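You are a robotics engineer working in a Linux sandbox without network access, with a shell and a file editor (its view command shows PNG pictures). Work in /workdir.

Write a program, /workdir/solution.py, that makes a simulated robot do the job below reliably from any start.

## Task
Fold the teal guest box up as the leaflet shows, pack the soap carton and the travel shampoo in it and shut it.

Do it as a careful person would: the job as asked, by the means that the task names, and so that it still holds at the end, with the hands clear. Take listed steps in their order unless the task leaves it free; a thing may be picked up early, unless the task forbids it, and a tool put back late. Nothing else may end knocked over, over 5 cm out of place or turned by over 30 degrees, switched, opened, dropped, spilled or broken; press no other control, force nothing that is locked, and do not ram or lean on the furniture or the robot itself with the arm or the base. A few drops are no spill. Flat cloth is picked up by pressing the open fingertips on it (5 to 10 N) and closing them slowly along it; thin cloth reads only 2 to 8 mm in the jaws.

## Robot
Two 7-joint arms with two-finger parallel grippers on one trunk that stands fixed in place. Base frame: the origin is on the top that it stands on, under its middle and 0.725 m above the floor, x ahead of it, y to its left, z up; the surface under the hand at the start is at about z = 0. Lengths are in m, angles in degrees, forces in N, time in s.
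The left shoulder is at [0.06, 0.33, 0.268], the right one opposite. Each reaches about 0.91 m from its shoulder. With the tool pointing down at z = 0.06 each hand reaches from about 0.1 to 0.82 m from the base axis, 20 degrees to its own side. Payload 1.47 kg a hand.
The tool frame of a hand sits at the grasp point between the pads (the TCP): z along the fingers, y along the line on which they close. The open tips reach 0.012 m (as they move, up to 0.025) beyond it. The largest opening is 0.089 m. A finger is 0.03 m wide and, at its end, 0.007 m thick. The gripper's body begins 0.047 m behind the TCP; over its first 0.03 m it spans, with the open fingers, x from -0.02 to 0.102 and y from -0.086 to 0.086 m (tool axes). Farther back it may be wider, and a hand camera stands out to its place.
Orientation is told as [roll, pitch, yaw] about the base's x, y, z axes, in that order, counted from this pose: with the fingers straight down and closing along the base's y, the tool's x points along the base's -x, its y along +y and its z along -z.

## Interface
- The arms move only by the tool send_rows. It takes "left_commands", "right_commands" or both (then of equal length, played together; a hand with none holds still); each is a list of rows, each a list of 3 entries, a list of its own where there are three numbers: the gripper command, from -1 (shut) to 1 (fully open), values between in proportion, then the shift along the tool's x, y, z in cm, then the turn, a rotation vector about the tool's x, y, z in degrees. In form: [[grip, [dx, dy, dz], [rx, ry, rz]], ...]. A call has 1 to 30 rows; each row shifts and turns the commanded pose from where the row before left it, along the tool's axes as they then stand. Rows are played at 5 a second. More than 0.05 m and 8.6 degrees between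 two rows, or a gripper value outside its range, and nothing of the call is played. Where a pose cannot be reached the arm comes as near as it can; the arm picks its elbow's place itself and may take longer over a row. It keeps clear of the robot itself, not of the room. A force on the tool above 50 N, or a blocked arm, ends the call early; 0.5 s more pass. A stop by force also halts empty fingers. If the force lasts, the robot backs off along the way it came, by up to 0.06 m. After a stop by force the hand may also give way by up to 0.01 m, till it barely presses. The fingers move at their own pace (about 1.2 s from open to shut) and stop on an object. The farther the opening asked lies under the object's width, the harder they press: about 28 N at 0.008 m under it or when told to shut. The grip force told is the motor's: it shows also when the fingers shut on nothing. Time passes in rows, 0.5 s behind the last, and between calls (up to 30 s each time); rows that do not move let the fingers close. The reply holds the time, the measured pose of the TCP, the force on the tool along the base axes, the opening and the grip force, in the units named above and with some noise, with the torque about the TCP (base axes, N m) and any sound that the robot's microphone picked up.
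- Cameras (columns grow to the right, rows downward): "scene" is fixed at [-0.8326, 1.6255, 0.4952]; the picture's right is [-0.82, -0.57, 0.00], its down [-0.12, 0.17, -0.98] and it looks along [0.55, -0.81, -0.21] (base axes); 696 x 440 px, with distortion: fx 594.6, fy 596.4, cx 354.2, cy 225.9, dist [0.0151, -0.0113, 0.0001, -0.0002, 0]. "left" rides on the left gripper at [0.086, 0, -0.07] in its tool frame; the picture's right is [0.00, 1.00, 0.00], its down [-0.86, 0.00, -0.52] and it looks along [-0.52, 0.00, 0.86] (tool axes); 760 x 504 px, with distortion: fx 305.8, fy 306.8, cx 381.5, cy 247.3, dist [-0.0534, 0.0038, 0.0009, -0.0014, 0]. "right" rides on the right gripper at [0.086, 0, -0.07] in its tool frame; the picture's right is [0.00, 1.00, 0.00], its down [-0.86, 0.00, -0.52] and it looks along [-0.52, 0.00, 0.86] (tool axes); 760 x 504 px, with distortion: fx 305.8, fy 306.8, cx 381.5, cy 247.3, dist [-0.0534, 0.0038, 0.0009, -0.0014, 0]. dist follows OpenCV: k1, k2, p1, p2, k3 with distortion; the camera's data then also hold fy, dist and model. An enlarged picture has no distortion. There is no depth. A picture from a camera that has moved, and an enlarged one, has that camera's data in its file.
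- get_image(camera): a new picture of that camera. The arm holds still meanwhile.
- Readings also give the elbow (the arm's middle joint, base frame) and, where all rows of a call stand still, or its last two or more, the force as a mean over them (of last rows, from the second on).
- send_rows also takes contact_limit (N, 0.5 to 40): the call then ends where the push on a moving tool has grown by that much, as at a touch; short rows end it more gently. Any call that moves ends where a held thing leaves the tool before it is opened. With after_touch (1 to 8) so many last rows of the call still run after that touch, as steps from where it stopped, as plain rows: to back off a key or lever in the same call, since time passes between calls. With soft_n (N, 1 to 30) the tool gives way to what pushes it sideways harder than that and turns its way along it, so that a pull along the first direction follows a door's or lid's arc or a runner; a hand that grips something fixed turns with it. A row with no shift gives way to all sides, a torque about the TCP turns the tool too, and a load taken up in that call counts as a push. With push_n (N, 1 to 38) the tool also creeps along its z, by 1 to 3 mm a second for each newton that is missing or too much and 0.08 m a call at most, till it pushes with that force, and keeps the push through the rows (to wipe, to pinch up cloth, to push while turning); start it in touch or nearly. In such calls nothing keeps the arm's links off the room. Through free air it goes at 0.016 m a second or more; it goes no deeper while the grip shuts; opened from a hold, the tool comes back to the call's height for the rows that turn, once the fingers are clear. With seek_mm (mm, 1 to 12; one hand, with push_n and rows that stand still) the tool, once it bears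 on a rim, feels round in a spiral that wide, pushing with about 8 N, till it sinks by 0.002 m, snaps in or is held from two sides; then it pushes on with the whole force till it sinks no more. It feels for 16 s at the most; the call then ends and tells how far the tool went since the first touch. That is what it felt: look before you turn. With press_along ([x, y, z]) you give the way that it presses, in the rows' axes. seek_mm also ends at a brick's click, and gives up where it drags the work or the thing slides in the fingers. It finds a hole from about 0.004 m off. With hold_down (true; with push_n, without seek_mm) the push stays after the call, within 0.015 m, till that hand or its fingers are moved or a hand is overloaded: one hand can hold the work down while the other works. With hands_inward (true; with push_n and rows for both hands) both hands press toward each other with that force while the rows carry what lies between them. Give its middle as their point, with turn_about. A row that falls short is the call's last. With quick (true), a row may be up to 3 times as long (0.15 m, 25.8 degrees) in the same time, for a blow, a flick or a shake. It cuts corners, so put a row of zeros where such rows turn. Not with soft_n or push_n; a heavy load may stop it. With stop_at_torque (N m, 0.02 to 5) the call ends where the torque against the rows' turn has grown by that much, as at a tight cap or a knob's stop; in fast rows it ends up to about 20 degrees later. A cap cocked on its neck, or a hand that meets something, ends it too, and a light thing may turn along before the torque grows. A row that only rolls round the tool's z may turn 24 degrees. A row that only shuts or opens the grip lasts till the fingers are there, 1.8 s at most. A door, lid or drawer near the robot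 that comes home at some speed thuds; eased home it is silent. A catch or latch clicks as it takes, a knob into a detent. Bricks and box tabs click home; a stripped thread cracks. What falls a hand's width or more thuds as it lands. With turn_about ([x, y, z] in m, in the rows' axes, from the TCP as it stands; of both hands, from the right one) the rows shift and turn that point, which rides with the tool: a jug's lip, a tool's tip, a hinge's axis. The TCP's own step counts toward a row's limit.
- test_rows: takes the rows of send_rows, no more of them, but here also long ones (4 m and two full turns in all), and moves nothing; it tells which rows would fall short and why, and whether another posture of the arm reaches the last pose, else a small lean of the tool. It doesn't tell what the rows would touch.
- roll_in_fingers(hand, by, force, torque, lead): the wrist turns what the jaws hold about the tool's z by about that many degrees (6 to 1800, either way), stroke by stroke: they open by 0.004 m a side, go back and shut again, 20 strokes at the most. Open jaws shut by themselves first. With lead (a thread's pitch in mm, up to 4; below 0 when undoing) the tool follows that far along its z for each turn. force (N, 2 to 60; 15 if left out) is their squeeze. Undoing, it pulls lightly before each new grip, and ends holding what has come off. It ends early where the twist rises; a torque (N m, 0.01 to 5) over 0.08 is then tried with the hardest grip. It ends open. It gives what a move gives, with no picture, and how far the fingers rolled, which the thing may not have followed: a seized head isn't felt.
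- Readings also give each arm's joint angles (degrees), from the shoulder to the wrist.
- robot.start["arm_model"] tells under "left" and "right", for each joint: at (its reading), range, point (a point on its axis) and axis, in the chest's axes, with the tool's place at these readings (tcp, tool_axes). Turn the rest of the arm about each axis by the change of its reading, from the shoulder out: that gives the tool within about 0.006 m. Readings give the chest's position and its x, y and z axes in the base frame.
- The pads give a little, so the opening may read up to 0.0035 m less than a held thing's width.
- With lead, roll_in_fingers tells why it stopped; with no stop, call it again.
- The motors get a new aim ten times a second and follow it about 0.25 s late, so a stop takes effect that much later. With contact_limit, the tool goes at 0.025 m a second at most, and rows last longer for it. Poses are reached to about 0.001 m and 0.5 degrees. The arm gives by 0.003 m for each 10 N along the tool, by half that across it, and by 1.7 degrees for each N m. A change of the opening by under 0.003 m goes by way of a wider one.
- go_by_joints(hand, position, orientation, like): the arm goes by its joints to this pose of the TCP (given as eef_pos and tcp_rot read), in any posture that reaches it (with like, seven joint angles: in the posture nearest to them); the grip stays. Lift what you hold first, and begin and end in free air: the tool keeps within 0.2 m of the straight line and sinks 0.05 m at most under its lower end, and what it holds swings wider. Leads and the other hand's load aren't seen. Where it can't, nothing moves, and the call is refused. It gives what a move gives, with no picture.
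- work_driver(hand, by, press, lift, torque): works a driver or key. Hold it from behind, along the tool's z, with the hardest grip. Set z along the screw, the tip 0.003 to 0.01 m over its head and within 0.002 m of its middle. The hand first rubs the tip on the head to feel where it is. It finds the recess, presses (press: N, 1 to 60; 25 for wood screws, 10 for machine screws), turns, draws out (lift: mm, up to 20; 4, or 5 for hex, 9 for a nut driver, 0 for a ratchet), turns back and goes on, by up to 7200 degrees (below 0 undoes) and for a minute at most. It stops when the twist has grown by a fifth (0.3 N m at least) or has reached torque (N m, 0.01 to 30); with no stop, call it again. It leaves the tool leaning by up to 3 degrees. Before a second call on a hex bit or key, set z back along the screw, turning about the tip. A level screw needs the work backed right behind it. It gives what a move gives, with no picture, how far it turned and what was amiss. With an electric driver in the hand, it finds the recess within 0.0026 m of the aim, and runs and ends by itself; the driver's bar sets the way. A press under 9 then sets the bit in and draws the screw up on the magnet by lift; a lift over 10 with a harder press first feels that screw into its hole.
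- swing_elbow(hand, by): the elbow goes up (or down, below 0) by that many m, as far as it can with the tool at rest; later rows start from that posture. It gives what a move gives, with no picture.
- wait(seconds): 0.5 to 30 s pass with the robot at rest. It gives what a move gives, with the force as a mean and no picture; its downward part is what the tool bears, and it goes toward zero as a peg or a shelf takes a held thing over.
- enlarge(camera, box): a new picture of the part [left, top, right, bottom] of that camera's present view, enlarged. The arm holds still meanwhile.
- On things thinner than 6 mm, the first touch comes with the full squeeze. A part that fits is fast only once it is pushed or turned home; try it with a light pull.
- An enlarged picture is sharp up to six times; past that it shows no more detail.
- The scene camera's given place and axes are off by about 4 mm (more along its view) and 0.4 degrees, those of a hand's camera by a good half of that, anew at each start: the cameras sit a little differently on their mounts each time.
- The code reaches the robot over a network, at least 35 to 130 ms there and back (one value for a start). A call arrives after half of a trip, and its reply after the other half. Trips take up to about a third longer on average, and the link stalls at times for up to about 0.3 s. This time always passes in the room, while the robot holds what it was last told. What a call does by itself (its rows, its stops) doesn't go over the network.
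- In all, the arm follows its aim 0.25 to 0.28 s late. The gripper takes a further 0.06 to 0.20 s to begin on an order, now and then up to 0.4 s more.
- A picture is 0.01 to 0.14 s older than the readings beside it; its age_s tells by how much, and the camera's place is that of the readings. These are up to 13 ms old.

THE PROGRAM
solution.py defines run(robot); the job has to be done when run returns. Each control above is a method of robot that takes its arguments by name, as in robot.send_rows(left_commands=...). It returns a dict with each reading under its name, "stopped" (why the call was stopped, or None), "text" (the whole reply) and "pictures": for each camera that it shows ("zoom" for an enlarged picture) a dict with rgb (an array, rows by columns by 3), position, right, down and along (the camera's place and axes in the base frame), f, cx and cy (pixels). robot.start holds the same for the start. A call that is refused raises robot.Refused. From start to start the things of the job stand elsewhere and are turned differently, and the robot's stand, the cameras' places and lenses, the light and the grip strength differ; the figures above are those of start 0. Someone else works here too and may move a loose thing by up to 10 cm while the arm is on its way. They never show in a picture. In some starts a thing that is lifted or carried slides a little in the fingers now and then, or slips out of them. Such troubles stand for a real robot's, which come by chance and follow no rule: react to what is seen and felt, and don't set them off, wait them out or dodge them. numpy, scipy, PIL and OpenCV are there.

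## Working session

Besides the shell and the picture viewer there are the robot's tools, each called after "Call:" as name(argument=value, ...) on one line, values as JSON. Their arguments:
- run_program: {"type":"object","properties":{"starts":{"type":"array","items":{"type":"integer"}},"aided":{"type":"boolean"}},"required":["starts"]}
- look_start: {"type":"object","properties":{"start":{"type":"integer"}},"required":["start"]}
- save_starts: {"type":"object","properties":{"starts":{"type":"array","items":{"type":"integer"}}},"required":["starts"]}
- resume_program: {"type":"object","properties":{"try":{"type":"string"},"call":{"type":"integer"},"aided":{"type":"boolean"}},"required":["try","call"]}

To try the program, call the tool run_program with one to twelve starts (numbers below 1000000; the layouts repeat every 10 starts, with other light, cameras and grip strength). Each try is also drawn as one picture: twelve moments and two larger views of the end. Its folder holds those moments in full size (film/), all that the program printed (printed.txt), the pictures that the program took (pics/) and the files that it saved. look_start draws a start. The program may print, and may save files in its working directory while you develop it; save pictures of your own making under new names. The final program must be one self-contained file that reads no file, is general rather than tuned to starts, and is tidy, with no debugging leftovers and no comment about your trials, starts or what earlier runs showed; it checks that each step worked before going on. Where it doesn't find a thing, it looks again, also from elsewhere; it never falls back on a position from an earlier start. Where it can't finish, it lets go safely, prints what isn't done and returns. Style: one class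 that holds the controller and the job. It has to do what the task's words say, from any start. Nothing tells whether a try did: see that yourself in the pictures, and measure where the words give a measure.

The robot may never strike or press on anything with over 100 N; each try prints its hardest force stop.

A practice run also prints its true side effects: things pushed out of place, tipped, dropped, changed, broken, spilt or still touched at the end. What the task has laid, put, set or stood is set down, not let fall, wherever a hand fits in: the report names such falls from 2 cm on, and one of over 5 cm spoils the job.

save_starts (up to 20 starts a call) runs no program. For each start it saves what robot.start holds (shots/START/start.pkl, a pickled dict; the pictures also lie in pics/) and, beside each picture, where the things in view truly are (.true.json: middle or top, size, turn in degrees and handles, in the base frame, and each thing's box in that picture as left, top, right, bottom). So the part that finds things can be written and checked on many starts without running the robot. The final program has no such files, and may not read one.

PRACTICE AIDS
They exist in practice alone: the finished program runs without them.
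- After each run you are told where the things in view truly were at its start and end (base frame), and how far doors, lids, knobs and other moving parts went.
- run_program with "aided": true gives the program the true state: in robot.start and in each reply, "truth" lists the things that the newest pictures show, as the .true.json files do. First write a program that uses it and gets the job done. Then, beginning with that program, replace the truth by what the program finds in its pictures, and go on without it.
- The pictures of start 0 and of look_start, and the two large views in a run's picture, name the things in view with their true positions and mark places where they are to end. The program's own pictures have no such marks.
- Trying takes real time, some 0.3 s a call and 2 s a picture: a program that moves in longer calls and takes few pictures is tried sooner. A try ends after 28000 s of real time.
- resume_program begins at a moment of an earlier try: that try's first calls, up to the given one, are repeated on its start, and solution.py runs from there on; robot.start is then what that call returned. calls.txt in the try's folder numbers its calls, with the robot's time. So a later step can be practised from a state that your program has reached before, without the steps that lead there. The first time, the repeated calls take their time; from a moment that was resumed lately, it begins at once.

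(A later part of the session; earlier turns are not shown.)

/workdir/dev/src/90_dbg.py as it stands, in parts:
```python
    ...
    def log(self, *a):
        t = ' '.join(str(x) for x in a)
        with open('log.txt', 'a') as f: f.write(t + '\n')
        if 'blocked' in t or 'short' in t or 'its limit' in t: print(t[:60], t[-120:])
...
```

```bash
cd /workdir; cat > dev/lg.sh <<'EOF'
#!/bin/bash
# lg.sh RUN FROM TO [grep -v pattern]
L=$(ls -d /workdir/runs/$1*|head -1)/log.txt
awk -v a=$2 -v b=$3 '{s=$0; sub(/^ *[\[<]/,"",s); n=s+0; if(n>=a&&n<=b)print}' $L | sed 's/p=\[[^]]*\] //; s/<fold_flap<fold//; s/ j=\[[^]]*\]//; s/^\[\([0-9]*\) [0-9]*s\]/\1/; s/  */ /g' | grep -v "${4:-ZZZ}" | cut -c1-${W:-170}
EOF
chmod +x dev/lg.sh; ls runs/033*/*.png; tail -1 runs/033*/log.txt
```

```text
runs/033_start7/film.png
runs/033_start7/sheet0.png
runs/033_start7/sheet1.png
runs/033_start7/sheet2.png
runs/033_start7/sheet3.png
   <262> rolled: box=[0.3, 0.02, 0.001] yaw=86.0 tilt=0 BW=87 LBE=94 LFE=92 LIW=86 LWT=8 RBE=97 RFE=93 RIW=85 RWT=4
```

```bash
cd /workdir && wc -l dev/src/*.py dev/e.py && cat dev/e.py && cat dev/lg.sh
```

```text
  115 dev/src/00_head.py
  278 dev/src/10_arms.py
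   46 dev/src/20_card.py
  190 dev/src/40_flat.py
   73 dev/src/50_walls.py
   50 dev/src/60_items.py
   81 dev/src/90_dbg.py
   40 dev/e.py
  873 total

import os, traceback
def stages(j):
    def fold(n,a):
        for k in range(3):
            j.fold_flap(n,a); j.tlook(str(n)); j.true_up(j.levering_spots(n)[0])
            if j.folds[n]>60: return
            print('again',n,j.folds[n])
        assert 0
    def soap():
        for k in range(3):
            hand,grasp=j.pick('soap')
            if j.width(hand)>0.047: break
            j.tlook('missed')
        j.set_down('soap', hand, grasp, np.array([0.27, SIDE[hand] * 0.345, 0.0]), Y); j.tlook('soap')
    def front():
        j.bring_within_reach()
        fold('front',137)
        for h in HANDS: j.rise(h,0.08)
        hand=j.carry('front',np.array([0.29,0.025,0]),90); j.let_go(hand,0.05,'front'); j.tlook('carried')
    def ears():
        for s in (1,-1):
            holder=j.hold_front(-s); j.sweep_front_ear(s); j.let_go(holder,0.04,'front'); j.tlook('ear')
    def flaps():
        for n in (('back ear',1),('inner',1),('back ear',-1),('inner',-1)):
            fold(n,160 if n[0]=='back ear' else 176)
        for h in HANDS: j.rise(h,0.08)
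    def lift():
        j.lift_side(1); j.tlook('lifted')
    def back(): j.raise_back(1); j.tlook('back up')
    def roll(): j.roll_side(1); j.tlook('rolled')
    return [soap,front,ears,flaps,back,lift,roll]
def run(robot):
    j=Job(robot); j.done=0; j.true_box(); j.restore(); 
    if CKPT:
        old=j.centre; j.tlook("start"); assert np.linalg.norm(old-j.centre)<0.006, 'diverged'
    try:
        for f in stages(j)[j.done:]:
            f(); j.done+=1; j.checkpoint(f.__name__)
    except Exception: traceback.print_exc(file=__import__('sys').stdout)
#!/bin/bash
# lg.sh RUN FROM TO [grep -v pattern]
L=$(ls -d /workdir/runs/$1*|head -1)/log.txt
awk -v a=$2 -v b=$3 '{s=$0; sub(/^ *[\[<]/,"",s); n=s+0; if(n>=a&&n<=b)print}' $L | sed 's/p=\[[^]]*\] //; s/<fold_flap<fold//; s/ j=\[[^]]*\]//; s/^\[\([0-9]*\) [0-9]*s\]/\1/; s/  */ /g' | grep -v "${4:-ZZZ}" | cut -c1-${W:-170}
```

```bash
cd /workdir && cat dev/src/00_head.py dev/src/10_arms.py
```

```text
"""Folds the teal guest box from its flat blank, packs soap and shampoo, and shuts it.

World lengths are in metres. Places on the box are in millimetres in the box's own frame:
u to its right, v towards the lid, z up, from the middle of its floor.
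"""
from collections import namedtuple

import cv2
import numpy as np
from scipy.optimize import least_squares
from scipy.spatial.transform import Rotation

HANDS = ("left", "right")
SIDE = {"left": 1, "right": -1}
OTHER = {"left": "right", "right": "left"}
X, Y, Z = np.eye(3)
OPEN = 0.089
FINGER = 0.03               # a finger's width
ROW_TIME = 0.2
FRONT_LIMIT = 0.37          # the blank stays behind this x: the leaflet or the table's edge is there
DRAG_FOLLOWS = 0.68         # the share of a dragging stroke that the blank follows
PRELOAD = 0.0025
FRONT_EAR_CREASE = 168
ITEMS = {"soap": (0.082, 0.052, 0.024), "shampoo": (0.103, 0.042, 0.022)}
ELBOW_ROOM = 0.425          # the elbows stay this near the middle: a wall may stand beside an arm
MOST_SWING = 44             # the arm does not keep its elbow swung farther than this
POLE = (np.array([0.0, 0.0, 0.1]), np.array([-0.1, 0.0, 0.7]))

# A hand's state: the point midway between the fingertips, the tool's axes, and the opening.
Pose = namedtuple("Pose", "tip axes gap")


# A panel of the flat blank: what it hangs on, a point of that crease, the way out from it, its outline.
Panel = namedtuple("Panel", "parent crease out outline")
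CARD = 1.9
HALF_U, HALF_V, WALL, EAR = 90.6, 58.3, 58.3, 54.5


def draw_blank():
    def both_sides(half):
        return half + [(-u, v) for u, v in half[::-1]]

    notch = [(10.5 * np.cos(a), -117 + 10.5 * np.sin(a)) for a in (1.3, 0.8, 0.4, 0.0)]
    corner = [(58 + 20 * np.cos(a), 264 + 20 * np.sin(a)) for a in np.linspace(0, np.pi / 2, 5)]
    blank = {
        "floor": Panel(None, (0, 0), (0, 1), both_sides([(90.6, -58.3), (90.6, 58.3)])),
        "front": Panel("floor", (0, -58.3), (0, -1), both_sides(notch + [(88.5, -117), (88.5, -58.3)])),
        "back": Panel("floor", (0, 58.3), (0, 1), both_sides([(88.5, 58.3), (88.5, 116.3)])),
        "lid": Panel("back", (0, 116.3), (0, 1), both_sides([(82.5, 116.3), (82.5, 231)])),
        "tuck": Panel("lid", (0, 231), (0, 1), both_sides([(78, 231)] + corner)),
    }
    ear = [(88.5, 60.5), (138, 61), (143, 65), (143, 98.5), (118, 112.5), (88.5, 114.5)]
    wing = [(82.5, 119.5), (92, 121), (101, 126), (110, 134), (122, 151), (132, 168), (132, 209), (82.5, 227)]
    for side in (1, -1):
        for name, parent, crease, outline in (
                ("front ear", "front", (88.5, -82), [(u, -v) for u, v in ear]),
                ("back ear", "back", (88.5, 82), ear),
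                ("outer", "floor", (90.6, 0), [(90.6, -59.5), (148.9, -59.5), (148.9, 59.5), (90.6, 59.5)]),
                ("rim", ("outer", side), (148.9, 0), [(148.9, -59.5), (153.6, -56), (153.6, 56), (148.9, 59.5)]),
                ("inner", ("rim", side), (153.6, 0), [(153.6, -56), (210.5, -53), (210.5, 53), (153.6, 56)]),
                ("wing", "lid", (82.5, 185), wing)):
            blank[name, side] = Panel(parent, (side * crease[0], crease[1]), (side, 0),
                                      [(side * u, v) for u, v in outline][::side])
    return {name: Panel(p.parent, np.r_[p.crease, CARD / 2], np.r_[p.out, 0.0],
                        np.c_[p.outline, np.full(len(p.outline), CARD / 2)]) for name, p in blank.items()}


BLANK = draw_blank()


class Failed(Exception):
    """A step did not work, even when tried again."""


def turn(axis, degrees):
    axis = np.asarray(axis, float)
    return Rotation.from_rotvec(axis / np.linalg.norm(axis) * np.radians(degrees)).as_matrix()


def unit(vector):
    return np.asarray(vector, float) / np.linalg.norm(vector)


def heading(vector):
    return np.degrees(np.arctan2(vector[1], vector[0]))


def wrap(degrees):
    return (degrees + 180.0) % 360.0 - 180.0


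def cosd(degrees):
    return np.cos(np.radians(degrees))


def sind(degrees):
    return np.sin(np.radians(degrees))


def tool(camera, fingers=-Z):
    """Tool axes with the fingers pointing along `fingers` and the camera on the side `camera`."""
    z = unit(fingers)
    x = unit(camera - z * np.dot(camera, z))
    return np.column_stack([x, np.cross(z, x), z])


def finger_length(gap):
    """How far the fingertips reach beyond the TCP; they swing forward as they shut."""
    return np.sqrt(0.0546 ** 2 - (gap / 2 - 0.0089) ** 2) - 0.0293


def tcp_of(pose):
    return pose.tip - pose.axes[:, 2] * finger_length(pose.gap)


class Job:
    def __init__(self, robot):
        self.robot = robot
        self.reply = robot.start
        self.arm_model = robot.start["arm_model"]
        self.chest = np.array(robot.start["chest position"])
        self.aim = {hand: self.measured(hand) for hand in HANDS}
        self.room = {hand: max(ELBOW_ROOM, SIDE[hand] * self.aim[hand].tip[1]) for hand in HANDS}
        self.centre, self.axes = None, None
        self.folds = dict.fromkeys(BLANK, 0.0)
        self.items = {}
        self.dbg_init()  #dbg

    # ------------------------------------------------------------------ readings

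    def measured(self, hand, gap=None):
        gap = self.width(hand) if gap is None else gap
        axes = Rotation.from_euler("xyz", self.reply[hand + "_tcp_rot"], degrees=True).as_matrix() @ tool(-X)
        return Pose(np.array(self.reply[hand + "_eef_pos"]) + axes[:, 2] * finger_length(gap), axes, gap)

    def width(self, hand):
        return float(np.clip(self.reply[hand + "_gripper_width"], 0.0, OPEN))

    def force(self, hand):
        return np.array(self.reply[hand + "_ft_force"])

    def joints(self, hand):
        return np.array(self.reply[hand + "_joint angles"], float)

    def resync(self, hand):
        """After a touch the commanded pose is known only roughly, till the next move by joints."""
        self.aim[hand] = self.measured(hand, self.aim[hand].gap)

    # ------------------------------------------------------------------ the arms' postures

    def shoulder(self, hand):
        return self.chest + self.arm_model[hand]["point"][0]

    def chain(self, hand, joints):
        """TCP, tool axes, and a point and the direction of each joint's axis."""
        model = self.arm_model[hand]
        own_axes = np.array(model["axis"]) / np.linalg.norm(model["axis"], axis=1)[:, None]
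        steps = Rotation.from_rotvec(own_axes * np.radians(joints - np.array(model["at"]))[:, None]).as_matrix()
        frame, origin, points, axes = np.eye(3), self.chest, [], []
        for point, axis, step in zip(np.array(model["point"]), own_axes, steps):
            points.append(origin + frame @ point)
            axes.append(frame @ axis)
            origin, frame = origin + frame @ (point - step @ point), frame @ step
        return origin + frame @ model["tcp"], frame @ np.array(model["tool_axes"]).T, np.array(points), np.array(axes)

    def crowding(self, hand, joints):
        """By how much (m) the arm reaches towards a wall, the camera pole or a joint's end."""
        tcp, _, points, axes = self.chain(hand, joints)
        room = max(self.room[hand], SIDE[hand] * tcp[1])
        across = abs(axes[3][1])
        elbow = SIDE[hand] * points[3][1] + 0.1 * across + 0.05 * np.sqrt(1.0 - min(across, 1.0) ** 2)
        upper_arm = SIDE[hand] * (0.25 * points[1][1] + 0.75 * points[2][1]) + 0.05
        limbs = np.array([points[2], points[3], (points[3] + points[4]) / 2, points[4]]) - POLE[0]
        along = unit(POLE[1] - POLE[0])
        from_pole = np.linalg.norm(limbs - np.outer(limbs @ along, along), axis=1)
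        low, high = np.array(self.arm_model[hand]["range"]).T
        ends = (np.maximum(low - joints, joints - high) + 4.0) * 0.002
        behind = -0.1 - 0.8 * max(points[3][2] - 0.35, 0.0) - points[3][0]
        line = unit(points[5] - points[1])
        sideways = unit(np.cross(Z, line)) @ unit(np.cross(np.cross(line, points[3] - points[1]), line))
        swung = 0.3 * (abs(sideways) - sind(MOST_SWING))
        folded = 0.205 - np.linalg.norm((points[6] - points[0])[:2])
        return np.r_[elbow - room, upper_arm - room, behind, swung, [0.11, 0.14, 0.09, 0.09] - from_pole, folded, ends]

    def solve(self, hand, joints, pose, steps, free=slice(None)):
        """The posture at `pose` that takes the least motion of the `free` joints."""
        joints = joints.copy()
        for _ in range(steps):
            tcp, frame, points, axes = self.chain(hand, joints)
            error = np.r_[tcp_of(pose) - tcp, Rotation.from_matrix(pose.axes @ frame.T).as_rotvec()]
            jacobian = np.vstack([np.cross(axes, tcp - points).T, axes.T])[:, free]
            step = np.degrees(jacobian.T @ np.linalg.solve(jacobian @ jacobian.T + 1e-5 * np.eye(6), error))
            joints[free] += step * min(1.0, 25 / np.abs(step).max(initial=1e-9))
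        return joints

    def worst_crowding(self, hand, joints, poses):
        """The most that the arm is crowded as rows lead it through the poses."""
        worst = -1.0
        for pose in poses:
            joints = self.solve(hand, joints, pose, 2)
            worst = max(worst, self.crowding(hand, joints).max())
        missed = np.linalg.norm(self.chain(hand, joints)[0] - tcp_of(poses[-1]))
        return worst if missed < 0.003 else worst + 1.0

    def wrist_angle(self, hand, pose):
        """The camera's bearing from the arm's own plane; the wrist cannot turn through 180 degrees."""
        upright = Rotation.align_vectors([-Z], [pose.axes[:, 2]])[0].as_matrix() @ pose.axes
        return wrap(heading(upright[:, 0]) - heading(pose.tip - self.shoulder(hand)))

    def best_posture(self, hand, poses):
        """The crowding, and an elbow-up posture at the first pose swung as far as all the poses need."""
        bearing = -SIDE[hand] * heading(poses[0].tip - self.shoulder(hand))
        seed = np.array([bearing, -10.0, 0.0, 140.0, 0.0, 50.0, SIDE[hand] * self.wrist_angle(hand, poses[0])])
        others, found = [0, 1, 3, 4, 5, 6], []
        upright = self.solve(hand, seed, poses[0], 10, others)
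        for swings in ((0, 15, 28, 38, 46, 53, 60, 67), (-15, -30, -45)):
            joints = upright
            for swing in swings:
                joints = self.solve(hand, np.r_[joints[:2], swing, joints[3:]], poses[0], 6, others)
                joints[6] = wrap(joints[6])
                found.append((self.worst_crowding(hand, joints, poses), joints))
                if found[-1][0] < -0.005:
                    return found[-1]
        return min(found, key=lambda option: option[0])

    # ------------------------------------------------------------------ moving

    def play(self, paths, **options):
        """Plays {hand: [Pose, ...]}, a row for each pose. Returns why it stopped, or None."""
        count = max(len(path) for path in paths.values())
        paths = {hand: list(path) + [path[-1]] * (count - len(path)) for hand, path in paths.items()}
        for first in range(0, count, 30):
            commands = {}
            for hand, path in paths.items():
                rows = commands[hand + "_commands"] = []
                for pose in path[first:first + 30]:
                    last = self.aim[hand]
                    shift = 100 * last.axes.T @ (tcp_of(pose) - tcp_of(last))
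                    twist = Rotation.from_matrix(last.axes.T @ pose.axes).as_rotvec(degrees=True)
                    rows.append([float(np.clip(2 * pose.gap / OPEN - 1, -1, 1)), shift.tolist(), twist.tolist()])
                    self.aim[hand] = pose
            self.reply = self.robot.send_rows(**commands, **options)
            self.dbg_row(paths, options)  #dbg
            if self.reply["stopped"] or "push_n" in options:
                for hand in paths:
                    self.resync(hand)
            if self.reply["stopped"]:
                return self.reply["stopped"]
        return None

    @staticmethod
    def line(start, goals, speed=0.2, spin=40.0):
        """Rows along straight lines from `start` through the poses `goals`."""
        path = []
        for goal in goals:
            twist = Rotation.from_matrix(start.axes.T @ goal.axes).as_rotvec()
            angle = np.linalg.norm(twist)
            length = np.linalg.norm(goal.tip - start.tip)
            swing = length + 0.025 * angle + abs(finger_length(goal.gap) - finger_length(start.gap))
            time = max(length / speed, swing / 0.24, np.degrees(angle) / spin, abs(goal.gap - start.gap) / 0.07)
            count = max(1, int(np.ceil(time / ROW_TIME - 1e-6)))
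            for share in np.arange(1, count + 1) / count:
                path.append(Pose(start.tip + (goal.tip - start.tip) * share,
                                 start.axes @ Rotation.from_rotvec(twist * share).as_matrix(),
                                 start.gap + (goal.gap - start.gap) * share))
            start = goal
        return path

    def move(self, hand, *goals, speed=0.2, spin=40.0, **options):
        return self.play({hand: self.line(self.aim[hand], goals, speed, spin)}, **options)

    def shifted(self, hand, by):
        return self.aim[hand]._replace(tip=self.aim[hand].tip + by)

    def set_gap(self, hand, gap):
        """Opens or shuts the fingers with their tips staying at their height."""
        goal = self.aim[hand]._replace(gap=gap)
        return self.play({hand: self.line(self.aim[hand], [goal]) + [goal] * 2})

    def rise(self, hand, height):
        """Lifts the fingertips straight up to at least `height`."""
        if self.aim[hand].tip[2] < height - 0.002:
            self.move(hand, self.shifted(hand, Z * (height - self.aim[hand].tip[2])))
        self.true_up(hand)

    def true_up(self, hand):
        """In free air: takes out what touches and rows that fell short have left of an error."""
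        aim, now = self.aim[hand], self.measured(hand, self.aim[hand].gap)
        twist = Rotation.from_matrix(aim.axes.T @ now.axes).magnitude()
        if np.linalg.norm(aim.tip - now.tip) + 0.05 * twist > 0.0018:
            self.by_joints(hand, aim, self.joints(hand))

    def level_path(self, hand, goal):
        """Rows to `goal` that pass round the arm's own base and turn the wrist the way it can go."""
        start, shoulder = self.aim[hand], self.shoulder(hand)
        wrist = [self.wrist_angle(hand, pose) for pose in (start, goal)]
        bearing = [heading(pose.tip - shoulder) for pose in (start, goal)]
        reach = [np.linalg.norm((pose.tip - shoulder)[:2]) for pose in (start, goal)]
        yaw = wrist[1] - wrist[0] + bearing[1] - bearing[0]
        lean = Rotation.from_matrix(start.axes.T @ turn(Z, -yaw) @ goal.axes).as_rotvec()
        stages = []
        for share in np.linspace(0, 1, 2 + int(max(abs(yaw), 3 * abs(bearing[1] - bearing[0])) / 40))[1:]:
            tip = start.tip + (goal.tip - start.tip) * share
            outward = (tip - shoulder) * [1, 1, 0]
            tip = tip + unit(outward) * max(0.0, min(0.26, *reach) - np.linalg.norm(outward))
            axes = turn(Z, yaw * share) @ start.axes @ Rotation.from_rotvec(lean * share).as_matrix()
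            stages.append(Pose(tip, axes, goal.gap))
        return self.line(start._replace(gap=goal.gap), stages)

    def by_joints(self, hand, pose, posture):
        """Goes to the pose in the posture nearest to `posture`. False if the arm finds no way."""
        orientation = Rotation.from_matrix(pose.axes @ tool(-X).T).as_euler("xyz", degrees=True)
        try:
            self.reply = self.robot.go_by_joints(hand=hand, position=tcp_of(pose).tolist(),
                                                 orientation=orientation.tolist(), like=posture.tolist())
        except self.robot.Refused:
            self.log('   <refused', hand, pose.tip)  #dbg
            return False
        self.aim[hand] = pose
        self.dbg_row({hand: [pose]}, {"joints": posture.round()})  #dbg
        return True

    def travel(self, hand, goal, height, then=()):
        """Up to `height`, across, and down to `goal`, in a posture that also suits the poses `then`."""
        self.rise(hand, height)
        above = goal._replace(tip=np.r_[goal.tip[:2], max(height, goal.tip[2])])
        across = self.level_path(hand, above)
        down = self.line(above, [goal]) if above.tip[2] > goal.tip[2] else []
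        last = then[-1] if then else goal
        ahead = down + self.line(goal, [*then, last._replace(tip=np.r_[last.tip[:2], max(height, last.tip[2])])])
        if self.worst_crowding(hand, self.joints(hand), across + ahead) < 0.002:
            stopped = self.play({hand: across + down})
        else:
            if abs(self.aim[hand].gap - goal.gap) > 0.001:
                self.set_gap(hand, goal.gap)
            posture = self.best_posture(hand, [above] + ahead)[1]
            if not self.by_joints(hand, above, posture):
                detour = Pose(np.array([0.32, SIDE[hand] * 0.3, 0.2]), tool(X), goal.gap)
                self.by_joints(hand, detour, self.best_posture(hand, [detour])[1])
                if not self.by_joints(hand, above, posture):
                    raise Failed(f"the {hand} arm finds no way")
            stopped = self.reply["stopped"] or (self.play({hand: down}) if down else None)
        if stopped or np.linalg.norm(self.measured(hand, goal.gap).tip - goal.tip) > 0.006:
            self.resync(hand)
            raise Failed(f"the {hand} arm did not get where it was sent")

    def park(self, hand):
        side = SIDE[hand]
        self.travel(hand, Pose(np.array([0.29, side * 0.25, 0.12]), tool(side * Y), self.aim[hand].gap), 0.1)

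    def touch_down(self, hand, floor=-0.003):
        """Lowers the hand gently till it touches, but no lower than `floor`. True at a touch."""
        last = self.aim[hand]
        stopped = self.move(hand, self.shifted(hand, Z * (floor - last.tip[2])), speed=0.015, contact_limit=3)
        self.aim[hand] = last._replace(tip=np.r_[last.tip[:2], self.aim[hand].tip[2]])
        return bool(stopped)

    def press_against(self, hand, direction, most, force=6.0):
        """Steps along the table till an edge pushes back with `force`. False if none does within `most`."""
        gone, table = 0.0, self.measured(hand).tip[2]
        while gone < most:
            bearing, risen = max(self.force(hand)[2], 0.0), self.measured(hand).tip[2] - table
            missing = force + np.dot(self.force(hand), direction) + 0.5 * bearing
            if missing < 0 and risen < 0.0006:
                return True
            step = np.clip(missing * 0.0004, 0.0006 * (missing > 0), 0.0025)
            sink = min(risen, 0.001) if risen >= 0.0006 else -0.0003 * max(bearing - 3.5, 0.0)
            self.play({hand: [self.shifted(hand, direction * step - Z * sink)] * 3})
            gone += max(step, 0.001)
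        return missing < 2

    def hold_down(self, hand, point, axes, force=18, height=0.09):
        """Pins the card to the table with shut fingers; the push stays till the hand is moved."""
        self.travel(hand, Pose(point + Z * 0.008, axes, 0.0), height)
        self.touch_down(hand)
        for _ in range(3):
            if not self.play({hand: [self.aim[hand]] * 5}, push_n=force, hold_down=True):
                break

    def ease(self, hand, points):
        """How far (m) points lie inside the part of the table where an upright hand works easily."""
        points = np.asarray(points)[..., :2]
        own, other = (np.linalg.norm(points - self.shoulder(h)[:2], axis=-1) for h in (hand, OTHER[hand]))
        nearest = 0.25 if self.room[hand] < 0.55 else 0.22
        return np.minimum.reduce([own - nearest, other - 0.22, np.linalg.norm(points, axis=-1) - 0.14,
                                  points[..., 0] - 0.11, 0.33 - points[..., 0]])

    def make_room(self, hand, *points):
        """Parks the other hand if it is near the way of this one to the points."""
        side, other = SIDE[hand], self.aim[OTHER[hand]].tip
        if other[0] > 0.1 and min(side * (point[1] - other[1]) for point in points) < 0.17:
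            self.park(OTHER[hand])
```

```bash
cd /workdir && cat dev/src/20_card.py dev/src/40_flat.py
```

```text
    # ------------------------------------------------------------------ the box's shape

    def at(self, u, v, z=0.0):
        return self.centre + self.axes @ np.array([u, v, z]) / 1000

    def set_frame(self, centre, yaw):
        self.centre, self.axes = np.array([centre[0], centre[1], 0.0]), turn(Z, yaw)

    def placements(self, folds):
        """For each panel, the turn and the shift that take it from the flat blank to its folded place."""
        placed = {None: (np.eye(3), np.zeros(3))}
        for name, panel in BLANK.items():
            frame, origin = placed[panel.parent]
            step = turn(np.cross(panel.out, Z), folds[name])
            placed[name] = frame @ step, origin + frame @ (panel.crease - step @ panel.crease)
        return placed

    def corners(self):
        """All corners of all panels, in metres from the box's middle along its own axes."""
        placed = self.placements(self.folds)
        return np.vstack([panel.outline @ placed[name][0].T + placed[name][1] for name, panel in BLANK.items()]) / 1000

    def swung(self, pose, name, degrees):
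        """A pose carried along by a panel as it folds on by `degrees`."""
        frame, origin = self.placements(self.folds)[BLANK[name].parent]
        pivot = self.at(*(frame @ BLANK[name].crease + origin))
        step = turn(self.axes @ frame @ np.cross(BLANK[name].out, Z), degrees)
        return Pose(pivot + step @ (pose.tip - pivot), step @ pose.axes, pose.gap)

    def lies_flat(self, name):
        return name is None or (self.folds[name] < 5 and self.lies_flat(BLANK[name].parent))

    def on_flat_card(self, points):
        """Whether each point lies well inside the big panels that are flat on the table."""
        u, v, _ = (1000 * (points - self.centre) @ self.axes).T
        nearest = -90 if self.lies_flat("front") else -35
        inside = (abs(u) < 65) & (v > nearest) & (v < 255)
        for side in (1, -1):
            if self.lies_flat(("inner", side)):
                inside |= (side * u > 0) & (side * u < 185) & (abs(v) < 35)
        return inside

    def flat_spots(self):
        spots = np.array([self.at(u, v, CARD) for u in range(-180, 181, 20) for v in range(-85, 251, 15)])
        return spots[self.on_flat_card(spots)]

    # ------------------------------------------------------------------ working on the flat blank

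    def drag(self, shift):
        """One stroke with open fingertips pressed on the blank, which follows them only part of the way."""
        spots, plans = self.flat_spots(), []
        for share in (1.0, 0.7, 0.4):
            stroke = share * unit(shift) * min(np.linalg.norm(shift) / DRAG_FOLLOWS, 0.17)
            for hand in HANDS:
                axes = tool(SIDE[hand] * Y + X)
                stays_on = np.all([self.on_flat_card(spots + slip * stroke + across * axes[:, 1])
                                   for slip in (0, 1 - DRAG_FOLLOWS) for across in (-0.04, 0.04)], axis=0)
                ease = np.minimum(self.ease(hand, spots), self.ease(hand, spots + stroke))
                merit = np.minimum(ease, 0.01) + 0.02 * share - 0.03 * np.linalg.norm(spots - self.at(0, 50), axis=1) + stays_on
                plans.append((merit.max(), hand, Pose(spots[merit.argmax()] + Z * 0.01, axes, OPEN), stroke))
        _, hand, start, stroke = max(plans, key=lambda plan: plan[0])
        self.make_room(hand, start.tip, start.tip + stroke)
        self.travel(hand, start, 0.08, then=[start._replace(tip=start.tip + stroke)])
        self.touch_down(hand)
        self.move(hand, self.shifted(hand, -Z * 0.005), self.shifted(hand, stroke - Z * 0.005), speed=0.025)
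        self.rise(hand, 0.08)

    def crease(self, name):
        """A point under the crease of a flap that lies on the table, the way out, and the flap's length."""
        panel = BLANK[name]
        out = self.axes @ panel.out
        beside_notch = (-20 if out[1] > 0 else 20) * (name == "front")
        return (self.at(panel.crease[0] + beside_notch, panel.crease[1]), out,
                np.max((panel.outline - panel.crease) @ panel.out) / 1000)

    def levering_spots(self, name):
        """The hand that levers a flap up, where it starts, and the spots in line where the other may hold."""
        crease, out, length = self.crease(name)
        hand = "left" if out[1] > 0 else "right"
        return hand, crease + out * (length + FINGER / 2 + 0.006), crease - np.outer([0.15, 0.11, 0.07], out)

    def bring_within_reach(self):
        """Drags the blank till a flap that can serve as a handle lies within reach. Returns that flap."""
        steps = np.arange(-0.4, 0.401, 0.01)
        shifts = np.array([(x, y, 0.0) for x in steps for y in steps])
        lengths = np.linalg.norm(shifts, axis=1)
        for _ in range(10):
            plans = []
            front = self.centre[0] + (self.corners() @ self.axes.T)[:, 0].max()
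            for name in ("front", ("back ear", 1), ("back ear", -1)):
                hand, start, held = self.levering_spots(name)
                ease = np.minimum.reduce([self.ease(hand, start + shifts), self.ease(hand, self.crease(name)[0] + shifts),
                                          self.ease(OTHER[hand], held[-1] + shifts),
                                          max(FRONT_LIMIT, front) - front - shifts[:, 0] + 0.01])
                if name == "front" and abs(wrap(heading(self.axes[:, 0]) - 90)) > 75:
                    continue
                bonus = 0.02 * (name == "front")
                merit = np.minimum(ease, 0.02) - 0.06 * lengths + bonus
                plans.append((merit.max(), name, shifts[merit.argmax()], ease[lengths.argmin()], ease[merit.argmax()]))
            _, name, shift, ease_now, ease_then = max(plans, key=lambda plan: plan[0])
            if ease_now > min(ease_then - 0.015, -0.003):
                return name
            self.drag(shift)
            self.look()
        raise Failed("the blank could not be dragged within reach")

    def fold_flap(self, name, angle):
        """Shut fingers lift a flap's cut edge by friction, get under it and push it over; the other hand holds."""
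        crease, out, length = self.crease(name)
        hand, start, held = self.levering_spots(name)
        holder, held = OTHER[hand], held[self.on_flat_card(held)]
        spot = held[np.minimum(self.ease(holder, held), 0.0).argmax()]

        away = np.cross(Z, out) * np.sign(np.dot(np.cross(Z, out), start - self.shoulder(hand)))
        upright = turn(np.cross(Z, away), np.clip(-400 * self.ease(hand, start), 0, 12)) @ tool(out)

        def corner_at(reach, height):
            """The fingertips' inner edge at this place, with the hand leaning away from the other if need be."""
            room = np.dot(crease - spot, out) + reach + FINGER / 2
            axes = turn(np.cross(Z, out), np.clip((0.13 - room) / 0.0017, 0, 28)) @ upright
            return Pose(crease + out * reach + Z * height + axes[:, 0] * FINGER / 2, axes, 0.0)

        outside, radius = corner_at(length + 0.006, 0.006), length - 0.02
        rising = [corner_at(length * cosd(35), 0.012), corner_at(length * cosd(62), length * sind(62) - 0.009)]
        over = [corner_at(radius * cosd(a) + CARD / 2000 * sind(a), radius * sind(a) + CARD / 2000 * (1 - cosd(a)))
                for a in np.linspace(90, angle, 2 + int((angle - 90) / 10))]
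        if name == "front":
            over[1:] = [pose._replace(tip=pose.tip + SIDE[hand] * 0.098 * self.axes[:, 0]) for pose in over]
        self.make_room(hand, start)
        self.travel(hand, outside._replace(tip=outside.tip + Z * 0.07), 0.08, then=[outside, *over])
        if np.linalg.norm(self.aim[holder].tip - spot) > 0.01:
            self.hold_down(holder, spot, tool(SIDE[holder] * Y))
        self.move(hand, outside)
        if self.folds[name] < 12:
            self.touch_down(hand, floor=-0.002)
            if self.press_against(hand, -out, 0.022):
                offset = self.aim[hand].tip - corner_at(length - PRELOAD, 0.0).tip
                arc = [corner_at((length - PRELOAD) * cosd(a), (length - PRELOAD) * sind(a)) for a in np.r_[1.5:20:1.5, 20:65:3]]
                self.play({hand: [pose._replace(tip=pose.tip + offset) for pose in arc]})
                self.move(hand, corner_at(length * 0.8, length), corner_at(length + 0.01, length * 0.7), speed=0.1)
            self.rise(hand, 0.03)
            self.peek('levered', at=crease, half=0.13)  #dbg
            self.move(hand, outside, speed=0.1)
        if not self.move(hand, *rising, *over, over[-1], over[-1], speed=0.05):
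            self.peek('pushed', at=crease, half=0.13)  #dbg
            self.move(hand, *over[-2::-1], speed=0.08)
        self.move(hand, corner_at(length * 0.8, length * 0.8), outside._replace(tip=outside.tip + Z * 0.07), speed=0.12)

    def pinch(self, hand, pose, then=(), gap=0.05):
        """Comes down along the fingers over a standing flap and shuts on it."""
        above = Pose(pose.tip - pose.axes[:, 2] * 0.06, pose.axes, gap)
        self.travel(hand, above, max(0.08, above.tip[2]), then=[pose, *then])
        self.move(hand, pose._replace(gap=gap), speed=0.1)
        self.set_gap(hand, 0.0)
        self.move(hand, self.shifted(hand, np.clip(self.force(hand)[2] * 0.0003, 0.0, 0.005) * Z))

    def let_go(self, hand, gap=0.035, flap=None):
        """Opens and draws back. An upright `flap` is first led back towards its resting angle."""
        if flap:
            self.move(hand, self.swung(self.aim[hand], flap, np.clip(self.folds[flap] - 90, -25, 0)), spin=25)
        self.set_gap(hand, gap)
        self.move(hand, self.shifted(hand, -self.aim[hand].axes[:, 2] * 0.06), speed=0.12)

    def carried_poses(self, grasp, centre, yaw):
        """The hand's poses that slide the blank to a new place, keeping it behind the table's front."""
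        corners, swing = self.corners(), wrap(yaw - heading(self.axes[:, 0]))
        tip, axes = self.axes.T @ (grasp.tip - self.centre), self.axes.T @ grasp.axes
        options = []
        for by in (swing, swing - 360 * np.sign(swing)):
            end = centre + turn(Z, yaw) @ tip
            poses = []
            for share in np.linspace(0, 1, 3 + int(abs(by) / 10))[1:]:
                frame = turn(Z, yaw - by * (1 - share))
                middle = (1 - share) * self.at(0, 70) + share * (centre + turn(Z, yaw) @ Y * 0.07)
                place = middle + frame @ (tip - Y * 0.07)
                place[0] -= max(0.0, place[0] + ((corners - tip) @ frame.T)[:, 0].max() - FRONT_LIMIT) * (share < 1)
                poses.append(Pose(place + Z * 0.001, frame @ axes, 0.0))
            options.append(poses[:-1] + [poses[-1]._replace(tip=end + Z * 0.001)])
        return options

    def carry(self, name, centre, yaw):
        """Takes a raised flap in the fingers, stands it upright and slides the blank by it. Returns the hand."""
        plans = []
        for hand, grasp in self.handle_grasps(name):
            for poses in self.carried_poses(grasp, centre, yaw):
                poses = [self.swung(grasp, name, np.clip(self.folds[name] - 90, -25, 0)), grasp] + poses
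                merit = self.ease(hand, [pose.tip for pose in poses]).min()
                if merit > -0.05 and len(poses) < 26:
                    merit = min(merit, -self.best_posture(hand, poses)[0])
                else:
                    merit -= 1
                plans.append((min(merit, 0.01) - 0.0003 * len(poses), hand, poses))
        merit, hand, poses = max(plans, key=lambda plan: plan[0])
        self.make_room(hand, *[pose.tip for pose in poses])
        self.pinch(hand, poses[0], poses[1:], gap=0.06)
        self.peek('pinched', at=poses[0].tip, half=0.13)  #dbg
        raised = Z * (self.aim[hand].tip[2] - poses[0].tip[2])
        self.move(hand, *[pose._replace(tip=pose.tip + raised) for pose in poses[1:]], speed=0.08, spin=25)
        self.move(hand, self.shifted(hand, -Z * 0.001))
        self.set_frame(centre, yaw)
        return hand

    def hold_front(self, side):
        """The hand on this side takes the front wall and holds it upright."""
        hand, upright = HANDS[side < 0], self.front_grasp(side)
        lean = np.clip(self.folds["front"] - 90, -25, 0)
        self.make_room(hand, upright.tip)
        self.pinch(hand, self.swung(upright, "front", lean), [upright])
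        self.move(hand, self.swung(self.aim[hand], "front", -lean), spin=25)
        return hand

    def front_grasp(self, side):
        return Pose(self.at(side * 60, -HALF_V, 29), tool(side * self.axes[:, 0]), 0.0)

    def handle_grasps(self, name):
        if name == "front":
            places, along = [self.at(u, -HALF_V, 29) for u in (-55, 0, 55)], self.axes[:, 0]
        else:
            places, along = [self.at(name[1] * 88.5, 85, 25)], self.axes[:, 1]
        return [(hand, Pose(place, tool(camera), 0.0)) for hand in HANDS for place in places for camera in (along, -along)]

    def sweep_front_ear(self, side):
        """One hand holds the front wall while the other creases its ear right round against it."""
        hand, poses = HANDS[side < 0], []
        for angle in np.linspace(-12, FRONT_EAR_CREASE, 16):
            along, normal = np.array([cosd(angle), sind(angle)]), np.array([sind(angle), -cosd(angle)])
            stand_off = CARD / 2 + max(15 * abs(normal[0]) + 4 * abs(normal[1]), 6 * abs(normal[0]) + 12.5 * abs(normal[1]))
            u, v = np.array([88.5, -HALF_V]) + 27 * along + stand_off * normal
            poses.append(Pose(self.at(side * u, v, 20), tool(side * self.axes[:, 0]), 0.0))
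        self.travel(hand, poses[0], 0.08, then=poses)
        self.move(hand, *poses[1:], speed=0.06)
        self.peek('swept', at=self.at(side * 80, -50, 30), half=0.13)  #dbg
        self.move(hand, *poses[-2:6:-1], speed=0.06)
        self.move(hand, self.shifted(hand, side * self.axes[:, 0] * 0.015))
        self.rise(hand, 0.08)
```

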